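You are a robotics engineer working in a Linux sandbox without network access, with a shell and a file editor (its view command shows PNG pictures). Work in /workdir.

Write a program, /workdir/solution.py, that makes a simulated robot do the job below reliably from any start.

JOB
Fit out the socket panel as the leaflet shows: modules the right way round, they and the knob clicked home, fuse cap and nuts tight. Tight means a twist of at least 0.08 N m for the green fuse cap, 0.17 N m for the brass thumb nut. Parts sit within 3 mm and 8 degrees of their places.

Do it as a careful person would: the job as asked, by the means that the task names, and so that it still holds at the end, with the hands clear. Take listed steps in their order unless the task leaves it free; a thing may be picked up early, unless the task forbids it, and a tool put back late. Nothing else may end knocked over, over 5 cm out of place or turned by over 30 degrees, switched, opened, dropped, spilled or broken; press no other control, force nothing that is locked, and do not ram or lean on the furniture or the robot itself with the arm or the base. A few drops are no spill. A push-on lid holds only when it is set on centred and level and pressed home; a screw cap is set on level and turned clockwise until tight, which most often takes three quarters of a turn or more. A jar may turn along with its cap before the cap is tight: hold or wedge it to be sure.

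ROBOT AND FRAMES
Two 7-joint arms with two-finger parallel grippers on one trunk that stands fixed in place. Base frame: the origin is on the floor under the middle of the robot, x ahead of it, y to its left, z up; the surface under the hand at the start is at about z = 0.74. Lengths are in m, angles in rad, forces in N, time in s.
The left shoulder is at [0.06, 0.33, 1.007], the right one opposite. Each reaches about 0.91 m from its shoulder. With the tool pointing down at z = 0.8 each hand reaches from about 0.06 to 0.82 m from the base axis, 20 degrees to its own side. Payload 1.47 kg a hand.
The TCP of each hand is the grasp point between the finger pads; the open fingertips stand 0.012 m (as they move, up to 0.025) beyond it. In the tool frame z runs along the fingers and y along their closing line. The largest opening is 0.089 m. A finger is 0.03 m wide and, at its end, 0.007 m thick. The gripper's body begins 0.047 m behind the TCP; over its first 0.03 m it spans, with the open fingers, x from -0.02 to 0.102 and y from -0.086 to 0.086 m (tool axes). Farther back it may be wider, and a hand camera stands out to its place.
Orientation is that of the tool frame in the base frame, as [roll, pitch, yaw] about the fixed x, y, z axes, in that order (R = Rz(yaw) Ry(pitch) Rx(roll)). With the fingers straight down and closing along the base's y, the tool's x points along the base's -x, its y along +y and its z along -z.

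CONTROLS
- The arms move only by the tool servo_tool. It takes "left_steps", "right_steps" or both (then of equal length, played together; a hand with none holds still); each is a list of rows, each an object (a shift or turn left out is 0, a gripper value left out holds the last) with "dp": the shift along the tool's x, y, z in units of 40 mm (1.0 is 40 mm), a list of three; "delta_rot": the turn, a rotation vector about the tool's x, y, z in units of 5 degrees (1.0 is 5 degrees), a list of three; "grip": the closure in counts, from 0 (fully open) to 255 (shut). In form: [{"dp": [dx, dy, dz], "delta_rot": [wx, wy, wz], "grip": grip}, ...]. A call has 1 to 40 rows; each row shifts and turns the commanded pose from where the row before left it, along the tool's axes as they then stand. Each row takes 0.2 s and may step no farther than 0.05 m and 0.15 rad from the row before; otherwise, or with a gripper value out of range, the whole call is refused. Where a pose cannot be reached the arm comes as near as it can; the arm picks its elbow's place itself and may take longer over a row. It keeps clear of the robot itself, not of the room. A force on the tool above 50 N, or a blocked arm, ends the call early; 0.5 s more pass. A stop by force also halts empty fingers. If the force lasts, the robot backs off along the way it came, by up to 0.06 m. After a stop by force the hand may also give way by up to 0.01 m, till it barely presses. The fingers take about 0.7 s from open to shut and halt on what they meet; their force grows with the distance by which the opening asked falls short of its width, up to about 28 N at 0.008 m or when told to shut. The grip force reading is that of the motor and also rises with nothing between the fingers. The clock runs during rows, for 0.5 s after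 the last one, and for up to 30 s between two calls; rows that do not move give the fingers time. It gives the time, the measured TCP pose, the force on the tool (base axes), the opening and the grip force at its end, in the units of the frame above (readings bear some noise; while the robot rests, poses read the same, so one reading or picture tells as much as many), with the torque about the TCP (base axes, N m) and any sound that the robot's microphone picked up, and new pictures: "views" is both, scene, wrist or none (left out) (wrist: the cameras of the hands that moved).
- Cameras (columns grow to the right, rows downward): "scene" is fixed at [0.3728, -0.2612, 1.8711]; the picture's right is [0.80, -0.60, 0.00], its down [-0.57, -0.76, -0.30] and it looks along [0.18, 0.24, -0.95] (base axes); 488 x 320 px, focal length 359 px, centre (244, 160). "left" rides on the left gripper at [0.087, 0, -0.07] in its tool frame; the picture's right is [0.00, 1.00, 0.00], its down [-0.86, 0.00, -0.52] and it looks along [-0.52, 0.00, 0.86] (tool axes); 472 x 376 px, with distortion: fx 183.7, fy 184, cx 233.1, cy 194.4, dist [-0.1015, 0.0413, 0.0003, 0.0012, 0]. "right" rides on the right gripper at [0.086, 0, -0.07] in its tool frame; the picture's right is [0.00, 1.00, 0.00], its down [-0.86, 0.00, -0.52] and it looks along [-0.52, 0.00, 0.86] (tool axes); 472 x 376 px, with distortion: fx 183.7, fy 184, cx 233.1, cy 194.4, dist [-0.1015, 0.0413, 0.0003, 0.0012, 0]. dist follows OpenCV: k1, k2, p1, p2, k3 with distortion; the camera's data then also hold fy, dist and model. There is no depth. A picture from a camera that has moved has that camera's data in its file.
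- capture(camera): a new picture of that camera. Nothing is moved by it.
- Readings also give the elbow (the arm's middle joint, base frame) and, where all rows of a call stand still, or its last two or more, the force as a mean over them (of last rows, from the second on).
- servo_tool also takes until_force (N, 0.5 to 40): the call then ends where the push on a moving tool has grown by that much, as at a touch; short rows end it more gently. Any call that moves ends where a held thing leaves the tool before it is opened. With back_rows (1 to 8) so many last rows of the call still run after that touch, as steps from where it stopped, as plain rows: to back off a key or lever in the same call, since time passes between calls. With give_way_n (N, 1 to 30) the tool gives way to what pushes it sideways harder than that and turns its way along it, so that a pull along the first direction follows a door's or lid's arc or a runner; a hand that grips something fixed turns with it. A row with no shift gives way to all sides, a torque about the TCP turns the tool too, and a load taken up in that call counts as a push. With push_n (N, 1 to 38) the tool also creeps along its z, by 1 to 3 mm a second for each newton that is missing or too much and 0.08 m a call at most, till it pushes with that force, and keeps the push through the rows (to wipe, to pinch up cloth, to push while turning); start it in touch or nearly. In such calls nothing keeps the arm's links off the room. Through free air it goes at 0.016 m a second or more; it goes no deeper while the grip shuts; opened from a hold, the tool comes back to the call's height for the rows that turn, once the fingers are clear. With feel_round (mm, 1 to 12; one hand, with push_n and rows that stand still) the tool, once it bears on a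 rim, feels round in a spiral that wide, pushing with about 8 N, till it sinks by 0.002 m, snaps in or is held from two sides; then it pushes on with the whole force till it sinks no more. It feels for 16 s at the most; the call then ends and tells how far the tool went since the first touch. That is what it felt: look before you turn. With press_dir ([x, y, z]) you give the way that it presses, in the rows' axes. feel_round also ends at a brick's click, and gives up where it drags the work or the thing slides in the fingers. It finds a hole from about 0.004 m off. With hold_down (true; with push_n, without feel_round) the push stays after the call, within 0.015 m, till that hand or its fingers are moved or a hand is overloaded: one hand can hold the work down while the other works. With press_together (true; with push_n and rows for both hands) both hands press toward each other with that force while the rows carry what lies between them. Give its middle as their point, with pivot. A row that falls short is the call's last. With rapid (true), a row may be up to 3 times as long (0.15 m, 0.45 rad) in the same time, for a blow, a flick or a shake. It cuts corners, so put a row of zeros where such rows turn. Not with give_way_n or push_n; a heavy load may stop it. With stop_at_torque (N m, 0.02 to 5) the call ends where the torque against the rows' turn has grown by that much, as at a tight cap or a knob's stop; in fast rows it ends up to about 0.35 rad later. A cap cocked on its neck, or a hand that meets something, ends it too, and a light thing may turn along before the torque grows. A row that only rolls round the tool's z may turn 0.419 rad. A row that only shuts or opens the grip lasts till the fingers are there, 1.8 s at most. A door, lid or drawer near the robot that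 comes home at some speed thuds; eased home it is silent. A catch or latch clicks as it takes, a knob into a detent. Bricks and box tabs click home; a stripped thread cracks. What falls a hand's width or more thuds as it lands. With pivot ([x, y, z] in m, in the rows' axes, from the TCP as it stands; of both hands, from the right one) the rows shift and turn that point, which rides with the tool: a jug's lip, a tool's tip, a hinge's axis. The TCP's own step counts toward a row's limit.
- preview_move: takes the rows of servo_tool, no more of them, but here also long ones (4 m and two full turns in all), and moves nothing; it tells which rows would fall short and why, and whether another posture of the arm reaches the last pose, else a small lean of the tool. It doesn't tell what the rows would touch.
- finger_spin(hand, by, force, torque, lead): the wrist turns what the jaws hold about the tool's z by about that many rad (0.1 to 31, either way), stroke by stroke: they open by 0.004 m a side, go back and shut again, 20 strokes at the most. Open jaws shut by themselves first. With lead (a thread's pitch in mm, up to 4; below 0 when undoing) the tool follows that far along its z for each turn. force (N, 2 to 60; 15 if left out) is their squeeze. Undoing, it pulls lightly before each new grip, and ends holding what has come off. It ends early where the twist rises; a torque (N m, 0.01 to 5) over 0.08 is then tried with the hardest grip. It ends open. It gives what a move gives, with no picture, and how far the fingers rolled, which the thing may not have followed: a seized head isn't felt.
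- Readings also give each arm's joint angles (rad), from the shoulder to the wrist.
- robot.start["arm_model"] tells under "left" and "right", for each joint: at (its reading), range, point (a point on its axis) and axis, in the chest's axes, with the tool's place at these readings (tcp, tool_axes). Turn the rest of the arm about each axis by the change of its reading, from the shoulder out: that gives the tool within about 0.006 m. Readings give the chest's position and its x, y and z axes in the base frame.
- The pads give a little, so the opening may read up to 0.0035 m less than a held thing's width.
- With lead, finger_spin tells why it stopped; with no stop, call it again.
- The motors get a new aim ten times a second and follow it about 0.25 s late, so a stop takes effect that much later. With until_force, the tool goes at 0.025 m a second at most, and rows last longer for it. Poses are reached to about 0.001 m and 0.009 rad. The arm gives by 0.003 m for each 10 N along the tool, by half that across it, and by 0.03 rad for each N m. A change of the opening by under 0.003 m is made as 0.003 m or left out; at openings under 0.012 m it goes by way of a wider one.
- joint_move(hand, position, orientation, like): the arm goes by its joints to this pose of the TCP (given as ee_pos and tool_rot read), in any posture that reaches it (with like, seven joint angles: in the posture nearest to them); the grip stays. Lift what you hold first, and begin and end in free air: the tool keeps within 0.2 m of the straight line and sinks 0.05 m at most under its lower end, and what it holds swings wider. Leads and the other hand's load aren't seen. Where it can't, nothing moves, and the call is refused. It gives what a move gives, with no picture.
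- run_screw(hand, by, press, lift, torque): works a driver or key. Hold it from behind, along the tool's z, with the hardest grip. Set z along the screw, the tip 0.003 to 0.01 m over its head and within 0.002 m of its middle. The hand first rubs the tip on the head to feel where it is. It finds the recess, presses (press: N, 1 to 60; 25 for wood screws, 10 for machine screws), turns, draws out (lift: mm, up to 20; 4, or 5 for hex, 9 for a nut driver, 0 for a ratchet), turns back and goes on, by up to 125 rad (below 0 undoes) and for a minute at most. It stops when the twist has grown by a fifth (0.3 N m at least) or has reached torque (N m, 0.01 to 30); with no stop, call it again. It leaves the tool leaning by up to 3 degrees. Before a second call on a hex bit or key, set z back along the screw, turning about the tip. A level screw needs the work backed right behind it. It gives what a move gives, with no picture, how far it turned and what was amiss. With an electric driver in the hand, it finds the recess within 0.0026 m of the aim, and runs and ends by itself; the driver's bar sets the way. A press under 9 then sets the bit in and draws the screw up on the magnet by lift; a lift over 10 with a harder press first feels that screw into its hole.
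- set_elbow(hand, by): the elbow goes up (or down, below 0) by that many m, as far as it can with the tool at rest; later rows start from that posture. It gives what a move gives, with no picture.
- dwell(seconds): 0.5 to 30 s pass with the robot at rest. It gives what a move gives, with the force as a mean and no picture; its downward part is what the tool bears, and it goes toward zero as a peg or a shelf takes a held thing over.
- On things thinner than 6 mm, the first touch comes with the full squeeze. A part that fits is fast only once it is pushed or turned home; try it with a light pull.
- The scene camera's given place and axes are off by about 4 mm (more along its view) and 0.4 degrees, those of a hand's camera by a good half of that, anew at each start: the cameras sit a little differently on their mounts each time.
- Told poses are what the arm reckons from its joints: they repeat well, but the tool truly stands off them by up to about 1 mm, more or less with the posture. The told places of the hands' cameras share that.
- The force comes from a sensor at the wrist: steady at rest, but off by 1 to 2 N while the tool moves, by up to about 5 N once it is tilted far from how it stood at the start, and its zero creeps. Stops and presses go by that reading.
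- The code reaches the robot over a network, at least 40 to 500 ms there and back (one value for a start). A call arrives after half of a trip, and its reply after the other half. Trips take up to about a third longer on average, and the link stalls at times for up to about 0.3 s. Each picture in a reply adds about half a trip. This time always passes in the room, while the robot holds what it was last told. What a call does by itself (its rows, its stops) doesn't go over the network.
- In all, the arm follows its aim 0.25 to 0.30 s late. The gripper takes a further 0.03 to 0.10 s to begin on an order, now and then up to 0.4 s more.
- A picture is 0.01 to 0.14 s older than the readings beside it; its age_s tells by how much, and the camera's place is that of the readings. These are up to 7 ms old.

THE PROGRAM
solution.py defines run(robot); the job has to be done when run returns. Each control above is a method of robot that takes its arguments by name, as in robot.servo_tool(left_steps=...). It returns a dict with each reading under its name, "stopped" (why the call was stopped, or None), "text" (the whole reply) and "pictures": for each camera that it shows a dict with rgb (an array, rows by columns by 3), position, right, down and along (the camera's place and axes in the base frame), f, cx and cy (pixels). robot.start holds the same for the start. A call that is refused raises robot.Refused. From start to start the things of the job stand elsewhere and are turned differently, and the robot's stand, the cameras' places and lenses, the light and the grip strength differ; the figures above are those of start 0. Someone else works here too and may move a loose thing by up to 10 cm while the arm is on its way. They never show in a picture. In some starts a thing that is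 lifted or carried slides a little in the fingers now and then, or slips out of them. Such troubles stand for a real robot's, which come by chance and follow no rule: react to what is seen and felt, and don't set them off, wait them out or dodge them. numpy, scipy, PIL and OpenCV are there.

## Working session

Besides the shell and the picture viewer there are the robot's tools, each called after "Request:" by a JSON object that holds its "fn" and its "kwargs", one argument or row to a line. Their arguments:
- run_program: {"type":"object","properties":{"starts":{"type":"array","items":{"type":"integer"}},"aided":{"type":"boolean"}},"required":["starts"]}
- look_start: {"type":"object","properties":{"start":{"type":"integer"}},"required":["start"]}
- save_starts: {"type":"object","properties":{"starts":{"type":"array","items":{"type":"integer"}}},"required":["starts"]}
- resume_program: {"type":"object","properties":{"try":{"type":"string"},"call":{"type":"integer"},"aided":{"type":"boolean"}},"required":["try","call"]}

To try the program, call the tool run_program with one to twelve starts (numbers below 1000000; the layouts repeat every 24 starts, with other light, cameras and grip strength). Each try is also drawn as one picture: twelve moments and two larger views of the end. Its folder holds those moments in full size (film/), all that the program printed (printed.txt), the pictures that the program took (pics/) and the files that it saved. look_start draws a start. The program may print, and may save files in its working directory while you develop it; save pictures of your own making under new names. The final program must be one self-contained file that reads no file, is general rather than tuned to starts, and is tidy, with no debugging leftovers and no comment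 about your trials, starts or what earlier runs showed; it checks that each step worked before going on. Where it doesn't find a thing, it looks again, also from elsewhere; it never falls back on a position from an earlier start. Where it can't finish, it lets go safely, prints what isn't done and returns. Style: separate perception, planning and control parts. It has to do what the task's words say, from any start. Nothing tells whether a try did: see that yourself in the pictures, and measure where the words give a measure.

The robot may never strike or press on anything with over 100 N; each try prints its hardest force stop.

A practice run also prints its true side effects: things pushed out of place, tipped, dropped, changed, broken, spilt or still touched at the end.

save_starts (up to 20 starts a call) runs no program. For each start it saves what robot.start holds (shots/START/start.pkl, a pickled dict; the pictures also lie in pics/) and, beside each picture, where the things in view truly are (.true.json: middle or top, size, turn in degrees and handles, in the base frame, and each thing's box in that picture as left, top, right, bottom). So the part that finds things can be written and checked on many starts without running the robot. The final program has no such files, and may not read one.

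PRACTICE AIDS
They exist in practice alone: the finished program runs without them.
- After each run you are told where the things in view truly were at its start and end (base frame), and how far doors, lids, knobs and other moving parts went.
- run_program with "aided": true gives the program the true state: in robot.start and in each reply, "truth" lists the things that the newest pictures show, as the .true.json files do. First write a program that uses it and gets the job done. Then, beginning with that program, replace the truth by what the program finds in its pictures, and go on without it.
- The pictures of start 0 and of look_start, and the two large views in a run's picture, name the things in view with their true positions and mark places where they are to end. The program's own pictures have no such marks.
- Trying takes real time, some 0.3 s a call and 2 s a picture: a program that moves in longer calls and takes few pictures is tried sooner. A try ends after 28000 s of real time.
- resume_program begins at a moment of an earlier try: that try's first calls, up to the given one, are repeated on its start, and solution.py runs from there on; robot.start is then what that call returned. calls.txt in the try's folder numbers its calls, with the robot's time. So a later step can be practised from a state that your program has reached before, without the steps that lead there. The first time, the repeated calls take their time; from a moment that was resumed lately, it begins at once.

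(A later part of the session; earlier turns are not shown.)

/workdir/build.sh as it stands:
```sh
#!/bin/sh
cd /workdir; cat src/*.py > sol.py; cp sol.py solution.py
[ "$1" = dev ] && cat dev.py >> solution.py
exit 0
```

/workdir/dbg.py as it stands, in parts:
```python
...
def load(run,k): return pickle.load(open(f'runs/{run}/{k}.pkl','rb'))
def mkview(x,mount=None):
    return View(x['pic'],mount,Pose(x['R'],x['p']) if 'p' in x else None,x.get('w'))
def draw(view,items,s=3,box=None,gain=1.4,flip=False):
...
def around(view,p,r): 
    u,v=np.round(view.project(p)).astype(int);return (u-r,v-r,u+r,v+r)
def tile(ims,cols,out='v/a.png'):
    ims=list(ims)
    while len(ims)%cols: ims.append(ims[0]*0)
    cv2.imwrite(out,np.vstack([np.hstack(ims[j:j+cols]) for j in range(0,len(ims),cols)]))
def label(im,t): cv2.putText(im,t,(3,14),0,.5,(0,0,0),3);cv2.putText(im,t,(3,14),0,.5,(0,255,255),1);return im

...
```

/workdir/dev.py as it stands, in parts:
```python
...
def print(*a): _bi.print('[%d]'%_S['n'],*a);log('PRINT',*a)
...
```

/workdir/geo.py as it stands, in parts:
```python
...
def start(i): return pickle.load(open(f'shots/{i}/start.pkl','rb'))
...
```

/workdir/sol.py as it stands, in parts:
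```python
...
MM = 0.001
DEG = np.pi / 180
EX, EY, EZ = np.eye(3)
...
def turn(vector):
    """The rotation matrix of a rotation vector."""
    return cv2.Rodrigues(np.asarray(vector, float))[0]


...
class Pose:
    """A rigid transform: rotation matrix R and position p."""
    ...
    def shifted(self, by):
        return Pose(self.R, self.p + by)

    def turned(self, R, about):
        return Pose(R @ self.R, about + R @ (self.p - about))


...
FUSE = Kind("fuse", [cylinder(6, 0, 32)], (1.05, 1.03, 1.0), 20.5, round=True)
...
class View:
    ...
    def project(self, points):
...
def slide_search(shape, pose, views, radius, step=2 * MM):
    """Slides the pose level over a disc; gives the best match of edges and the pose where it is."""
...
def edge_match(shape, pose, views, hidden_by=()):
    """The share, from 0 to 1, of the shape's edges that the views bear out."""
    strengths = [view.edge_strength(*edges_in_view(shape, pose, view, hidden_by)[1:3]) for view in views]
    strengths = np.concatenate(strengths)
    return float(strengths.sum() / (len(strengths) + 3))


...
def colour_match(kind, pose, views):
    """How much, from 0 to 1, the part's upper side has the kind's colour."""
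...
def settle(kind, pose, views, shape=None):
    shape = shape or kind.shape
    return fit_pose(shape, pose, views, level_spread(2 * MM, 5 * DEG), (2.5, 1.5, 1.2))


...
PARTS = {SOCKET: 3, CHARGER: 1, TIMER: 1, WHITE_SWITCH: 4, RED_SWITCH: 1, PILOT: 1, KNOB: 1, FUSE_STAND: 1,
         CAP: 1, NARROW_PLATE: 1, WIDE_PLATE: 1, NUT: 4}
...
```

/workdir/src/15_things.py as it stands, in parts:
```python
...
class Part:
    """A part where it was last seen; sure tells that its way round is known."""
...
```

```bash
cd /workdir; ./build.sh dev; grep -B1 "HELD" /tmp/l | grep -A1 view | grep -v "^--" | paste - - | sed 's/\[[0-9]* [0-9]*s\]//g' | cut -c1-130 | head -24; cat > t1.py <<'E'
from dbg import *
ims=[]
for k in (28,93,95,99,113,30):
    x=load('012_start0','v%03d'%k);v=mkview(x,x['mount'])
    im=draw(v,[],s=4,box=(183,150,283,270));ims.append(label(im,str(k)))
tile(ims,3)
E
python t1.py
```

```text
 view 13 right	 HELD 0.60 tool d [-0. -0.1 -0. ] r [-0. 0. -0.] T [-1.4 0.8 -0.6] yaw -90.0 tilt 0 foot 0.786
 view 15 right	 HELD 0.54 tool d [-0.3 -0.1 0. ] r [0. 0. -0.] T [-0.2 -0.2 0.6] yaw -90.0 tilt 0 foot 0.786
 view 17 right	 HELD 0.53 tool d [-0.1 0. -0. ] r [-0. 0. -0.] T [-0.6 -0.2 0.4] yaw -90.0 tilt 0 foot 0.786
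 view 19 right	 HELD 0.53 tool d [0.4 0.2 0. ] r [0. 0. 0.] T [-0.1 0.8 0.5] yaw -90.0 tilt 0 foot 0.784
 view 21 right	 HELD 0.47 tool d [-0.9 -0.1 0. ] r [-0. -0. 0.] T [-0.5 -0.4 -0. ] yaw -90.0 tilt 0 foot 0.785
 view 28 left	 HELD 0.56 tool d [-4.3 0.2 4.7] r [0. -5.3 0. ] T [-3.7 4.2 -4.2] yaw -9.0 tilt 90 foot 0.771
 view 30 right	 HELD 0.45 tool d [-0.2 0.2 0. ] r [0. 0. 0.] T [-0.1 0. 0.6] yaw -75.0 tilt 0 foot 0.77
 view 32 right	 HELD 0.46 tool d [-1. -0. -0.] r [-0. -0. 0.] T [-1.6 0.3 0.2] yaw -90.0 tilt 0 foot 0.786
 view 40 left	 HELD 0.54 tool d [-0.2 0.1 -0. ] r [-0. 0. 0.] T [0.9 -1. -0.1] yaw -90.0 tilt 0 foot 0.785
 view 93 right	 HELD 0.61 tool d [-1.2 0.2 -3. ] r [-0. 0. -0.] T [-0.7 0.1 -0.9] yaw 105.0 tilt 1 foot 0.769
 view 95 left	 HELD 0.47 tool d [-0.1 0.2 0. ] r [0. -0. 0.] T [0.4 1. -0.1] yaw 121.0 tilt 0 foot 0.787
 view 97 left	 HELD 0.48 tool d [0. -0.1 0. ] r [0. -0. -0.] T [0.6 0.8 0.5] yaw -90.0 tilt 0 foot 0.786
 view 99 right	 HELD 0.46 tool d [-3.8 -0.1 2.7] r [-0. 6.1 -0. ] T [-2.9 -1.2 -2.3] yaw 110.0 tilt 0 foot 0.824
 view 100 right	 HELD 0.53 tool d [0.4 -0.1 0. ] r [-0. 0. 0.] T [-3. -0.5 -2.4] yaw 110.0 tilt 0 foot 0.844
 view 113 left	 HELD 0.45 tool d [-2.7 0.1 3.1] r [0. 5.4 0. ] T [-1.9 1.1 -2.9] yaw 108.0 tilt 0 foot 0.818
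 view 115 right	 HELD 0.62 tool d [0.2 -0.3 -0.4] r [0. 0.2 -0. ] T [-0.4 -0. 0.1] yaw -90.0 tilt 0 foot 0.806
 view 116 right	 HELD 0.38 tool d [-1. -0.1 -0.3] r [-0. 1.6 0.2] T [-1. -0.2 -0.8] yaw -90.0 tilt 4 foot 0.787
 view 117 right	 HELD 0.44 tool d [-0.1 0.2 0. ] r [-0. 1.3 -0. ] T [-0.4 0.5 -0.6] yaw -89.0 tilt 3 foot 0.796
 view 119 right	 HELD 0.68 tool d [-0.2 -0.2 -0.4] r [-0.1 0.8 -0. ] T [-1.4 0.4 0. ] yaw -90.0 tilt 0 foot 0.769
 view 121 right	 HELD 0.58 tool d [0.1 -0.3 -0.3] r [0.1 0.1 -0.1] T [-0.6 0.3 -0.1] yaw -90.0 tilt 0 foot 0.824
 view 122 right	 HELD 0.28 tool d [-0.2 -0.3 -0.1] r [-0. 0.1 0.2] T [-1.3 -0.2 0. ] yaw -90.0 tilt 4 foot 0.809
 view 123 right	 HELD 0.33 tool d [5.2 -0.4 0.4] r [0.1 -0.2 0.1] T [-1.6 5.2 -1.2] yaw -90.0 tilt 4 foot 0.808
 view 124 right	 HELD 0.59 tool d [-5.2 0.5 -1.5] r [-0.1 0.3 -0.2] T [-1.4 -0.2 0.2] yaw -90.0 tilt 1 foot 0.77
 view 127 right	 HELD 0.58 tool d [-0.4 -0.4 0.1] r [-0. -0.4 -0.1] T [-0.9 -0.4 0.5] yaw -90.0 tilt 0 foot 0.821
```

View /workdir/v/a.png

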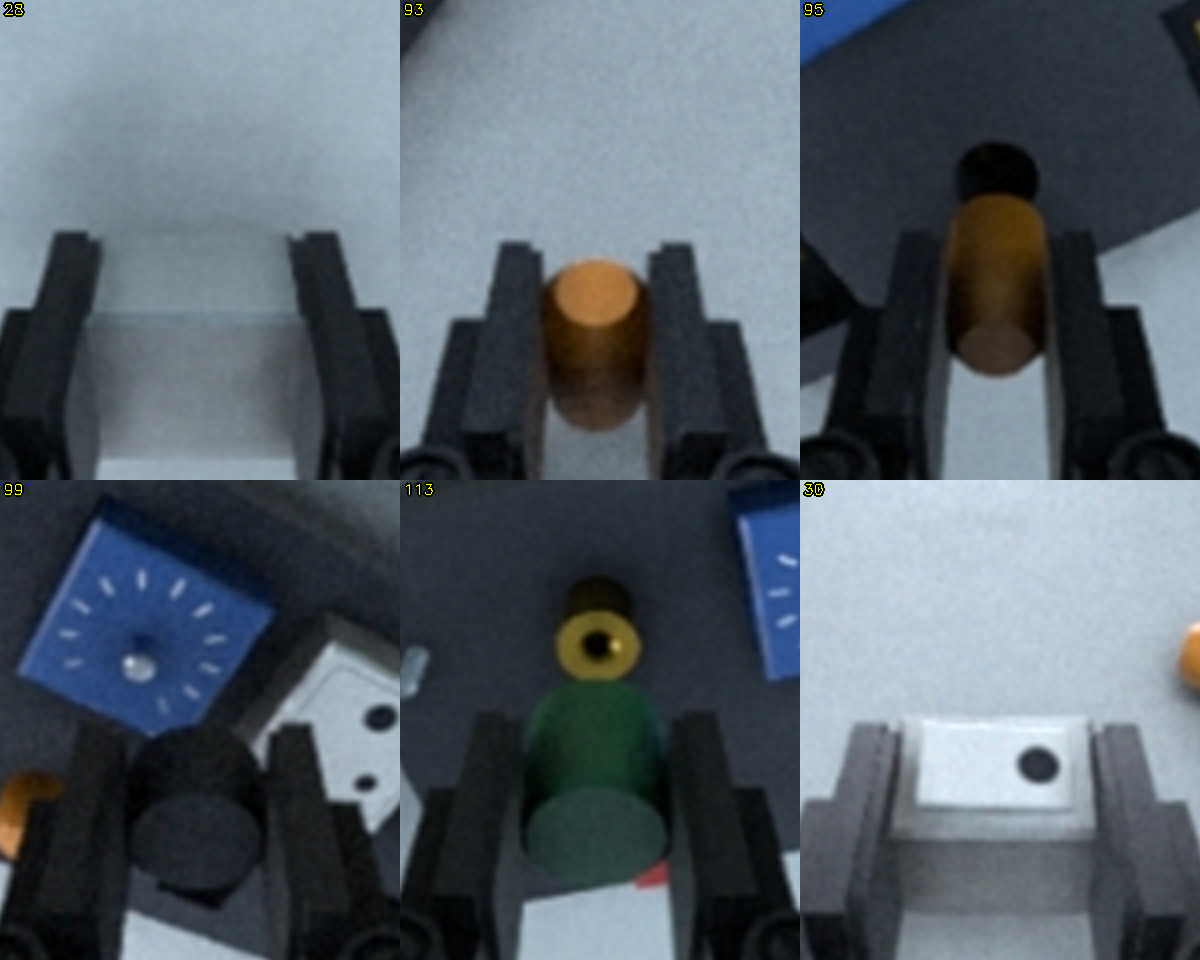

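```bash
cd /workdir; cat > t1.py <<'E'
from dbg import *
KN={k.name:k for k in list(PARTS)+[FUSE]}
ims=[]
rng=np.random.default_rng(0)
for k in (12,14,18,22,24,26,27,29,31,33,35,37,39,41,42,44,46,48,49,91,98,112):
    x=load('012_start0','v%03d'%k);v=mkview(x,x['mount'])
    parts=[Part(KN[n],Pose(R,p)) for n,R,p in x['loose']]
    ax=lambda p:min(np.linalg.norm(p.centre-v.tool.p),np.linalg.norm(v.project(p.centre)-(233,180))/1500+.03)
    part=min(parts,key=ax);kind=part.kind
    def go(pose0):
        tries=[slide_search(kind.shape,pose0.turned(turn(y*DEG*EZ),pose0(kind.body.centre)),[v],7*MM,MM) for y in (-10,-5,0,5,10)]
        pose=settle(kind,max(tries,key=lambda t:t[0])[1],[v]);return pose,edge_match(kind.body,pose,[v]),edge_match(kind.shape,pose,[v]),colour_match(kind,pose,[v])
    r=go(part.pose)
    fake=[go(part.pose.shifted(d*np.array([np.cos(a),np.sin(a),0])))[1] for d in (.012,.02,.03) for a in rng.uniform(0,6.3,3)]
    print(k,kind.name,part.upright,'edge %.2f %.2f col %.2f'%r[1:],np.round(fake,2))
    if k in (22,24,35,37,42,44,46,49): ims.append(label(draw(v,[(kind.shape,r[0])],s=3,box=around(v,part.centre,50)),str(k)))
tile(ims,4)
E
python t1.py
```

```text
12 socket True edge 0.64 0.69 col 0.18 [0.36 0.46 0.48 0.34 0.18 0.3  0.19 0.21 0.25]
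14 socket True edge 0.60 0.61 col 0.25 [0.43 0.3  0.39 0.25 0.24 0.29 0.23 0.19 0.18]
18 charger True edge 0.56 0.56 col 0.32 [0.38 0.39 0.41 0.34 0.35 0.35 0.21 0.23 0.2 ]
22 white switch False edge 0.52 0.48 col 0.29 [0.28 0.34 0.33 0.28 0.2  0.34 0.25 0.18 0.17]
24 white switch False edge 0.55 0.46 col 0.24 [0.4  0.34 0.33 0.1  0.17 0.18 0.14 0.17 0.22]
26 white switch False edge 0.56 0.50 col 0.22 [0.37 0.22 0.32 0.25 0.24 0.17 0.2  0.19 0.2 ]
27 white switch False edge 0.67 0.68 col 0.50 [0.36 0.41 0.42 0.23 0.29 0.25 0.27 0.19 0.15]
29 white switch False edge 0.58 0.50 col 0.79 [0.27 0.32 0.32 0.11 0.2  0.32 0.27 0.23 0.19]
31 white switch True edge 0.59 0.52 col 0.20 [0.32 0.32 0.39 0.14 0.35 0.28 0.14 0.17 0.27]
33 white switch True edge 0.16 0.17 col 0.00 [0.17 0.16 0.15 0.1  0.13 0.13 0.11 0.11 0.11]
35 white switch True edge 0.60 0.57 col 0.13 [0.41 0.39 0.41 0.26 0.33 0.32 0.26 0.18 0.15]
37 white switch True edge 0.49 0.49 col 0.11 [0.37 0.34 0.48 0.28 0.22 0.33 0.18 0.26 0.24]
39 white switch True edge 0.60 0.57 col 0.25 [0.33 0.45 0.45 0.18 0.36 0.17 0.23 0.26 0.28]
41 white switch False edge 0.58 0.49 col 0.17 [0.41 0.38 0.41 0.23 0.19 0.18 0.14 0.12 0.12]
42 white switch False edge 0.67 0.65 col 0.05 [0.44 0.43 0.45 0.26 0.23 0.23 0.25 0.23 0.2 ]
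44 white switch False edge 0.54 0.42 col 0.02 [0.33 0.35 0.37 0.25 0.35 0.19 0.25 0.23 0.2 ]
46 white switch False edge 0.61 0.51 col 0.17 [0.38 0.35 0.46 0.18 0.23 0.18 0.2  0.23 0.19]
48 white switch False edge 0.61 0.53 col 0.33 [0.43 0.34 0.41 0.16 0.31 0.18 0.2  0.22 0.26]
49 white switch False edge 0.57 0.49 col 0.11 [0.34 0.3  0.39 0.2  0.23 0.23 0.3  0.12 0.2 ]
91 pilot light False edge 0.69 0.70 col 0.73 [0.35 0.42 0.33 0.21 0.24 0.28 0.3  0.3  0.21]
98 timer knob True edge 0.56 0.55 col 0.64 [0.34 0.33 0.33 0.14 0.21 0.24 0.19 0.16 0.18]
112 fuse cap True edge 0.59 0.60 col 0.51 [0.35 0.26 0.36 0.2  0.29 0.41 0.09 0.23 0.3 ]
```

View /workdir/v/a.png

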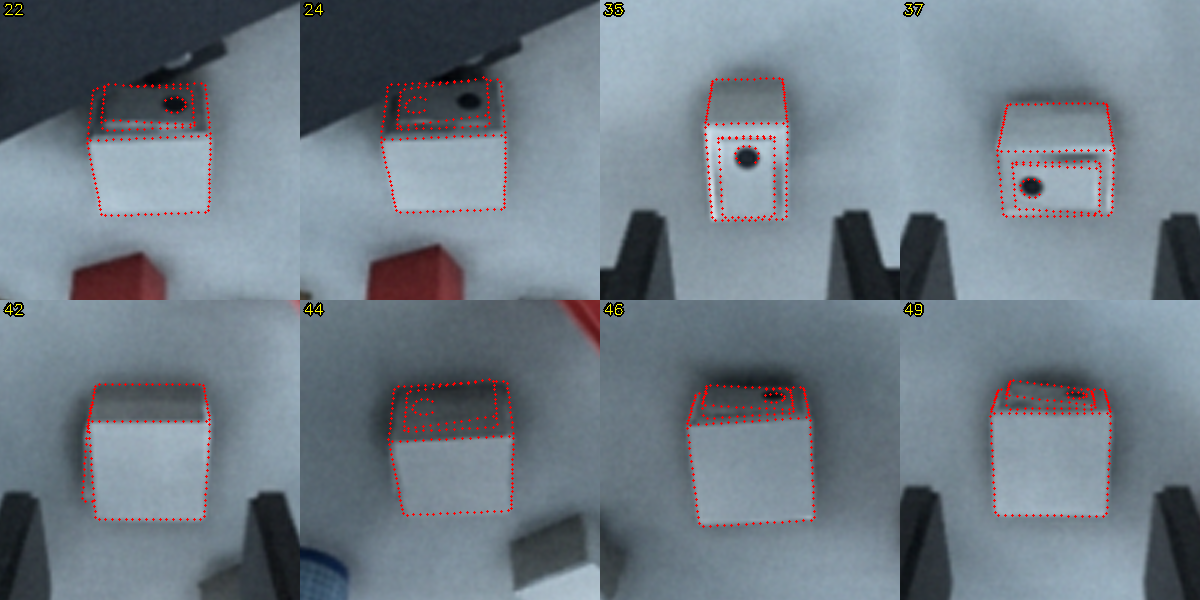

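```bash
cd /workdir; grep "finge" runs/012_start0/log.txt | sed 's/.*stops so far//' | head -2 | cut -c1-300; python -c "
import pickle,numpy as np
s=pickle.load(open('shots/0/start.pkl','rb'));print([k for k in s]);print(s['arm_model'].keys(),s['arm_model']['left']['axis'][0],s['arm_model']['left']['at'])"; cat tdet.py; cat prep.py | head -30
```

```text
: 34', 'fingers rolled: 3.491', 'strokes: 2', 'stopped: the grip shut on nothing']
: 34', 'fingers rolled: 0.0', 'strokes: 0', 'stopped: the jaws are shut, and hold nothing']
['stopped', 'text', 'clock', 'left_ee_pos', 'left_tool_rot', 'left_ft_force', 'left_ft_torque', 'left_gripper_width', 'left_grip_force', 'left_joint angles', 'left_elbow', 'right_ee_pos', 'right_tool_rot', 'right_ft_force', 'right_ft_torque', 'right_gripper_width', 'right_grip_force', 'right_joint angles', 'right_elbow', 'chest position', 'chest axes', 'pictures', 'arm_model']
dict_keys(['left', 'right']) [0.0, 0.0, -1.0] [0.63687, -0.40404, -0.26407, 2.06961, -0.10315, 1.46259, -2.73353]
from prep import *
import time,sys
KN={'socket':SOCKET,'charger':CHARGER,'timer module':TIMER,'white switch':WHITE_SWITCH,'red':RED_SWITCH,'pilot':PILOT,'knob':KNOB,'cartridge':FUSE_STAND,'cap':CAP,'nut':NUT}
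for r in sys.argv[1:]:
    d=get(r);vs=[x['v'] for x in d['data'] if x['tag'] in('calib','survey')];P=d['panel']['left']
    g=Grid(2.5*MM,P.p[:2]+(-.3,-.58),P.p[:2]+(.45,.56));print(r)
    for k,kind in KN.items():
        t0=time.time();S=sightings(kind,vs,g,TABLE_Z);out=[]
        S=[s for s in S if (np.abs(P.inverse()(s))[:2]>(.069,.21)).any()]
        for s in S[:8]:
            p=examine(kind,s,vs,TABLE_Z)
            if p is None: continue
            T=[t for t in d['truth'] if np.linalg.norm(np.array(t['centre'][:2])-p.centre[:2])<.015]
            e=''
            if T and k in T[0]['name']:
                o=orient(p);t=T[0];dirv=p.pose.R[:,2] if t['tilt']>45 else -p.pose.R[:,1]
                e='*%.1f %s'%(np.linalg.norm(np.array(t['centre'][:2])-p.centre[:2])*1000,'' if kind.round and p.upright or kind is FUSE_STAND else '%d %s %s'%(wrap(heading(dirv)-t['yaw']*DEG)/DEG,'S' if p.sure else 'u',' '.join('%.2f'%a for a in o[:2])))
            else: e=T[0]['name'][:8] if T else '(%d,%d)'%tuple(P.inverse()(p.centre)[:2]*100)
            out.append('%.2f%s%s'%(p.match,'' if p.upright else 'L',e))
        print(' ',kind.name,len(S),'%.1fs'%(time.time()-t0),' | '.join(out))
from dbg import *
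def prep(r):
    d=load(r,'data');D=d['data']
    V=[mkview(x) if x['tag']!='start' else None for x in D]
    sv=startviews(int(r.split('start')[1]))
    P=find_panel(sv);out={}
    for side in('left','right'):
        vs=[v for v,x in zip(V,D) if x['cam']==side and x['tag'] in('calib','survey')]
        m,p=calibrate(vs,P);out[side]=(m,p.R,p.p)
        print(r,side,m[:3]*1000,m[3:]/DEG,p.p,heading(p.R[:,0])/DEG)
    pickle.dump(out,open(f'runs/{r}/cal.pkl','wb'))
def get(r):
    d=load(r,'data');c=load(r,'cal')
    for x in d['data']:
        if x['tag']!='start' and x['cam']!='scene': x['v']=mkview(x,c[x['cam']][0])
    d['panel']={k:Pose(v[1],v[2]) for k,v in c.items()}
    return d
if __name__=='__main__':
    for r in ('008_start0','008_start1','008_start5','008_start3'): prep(r)
```

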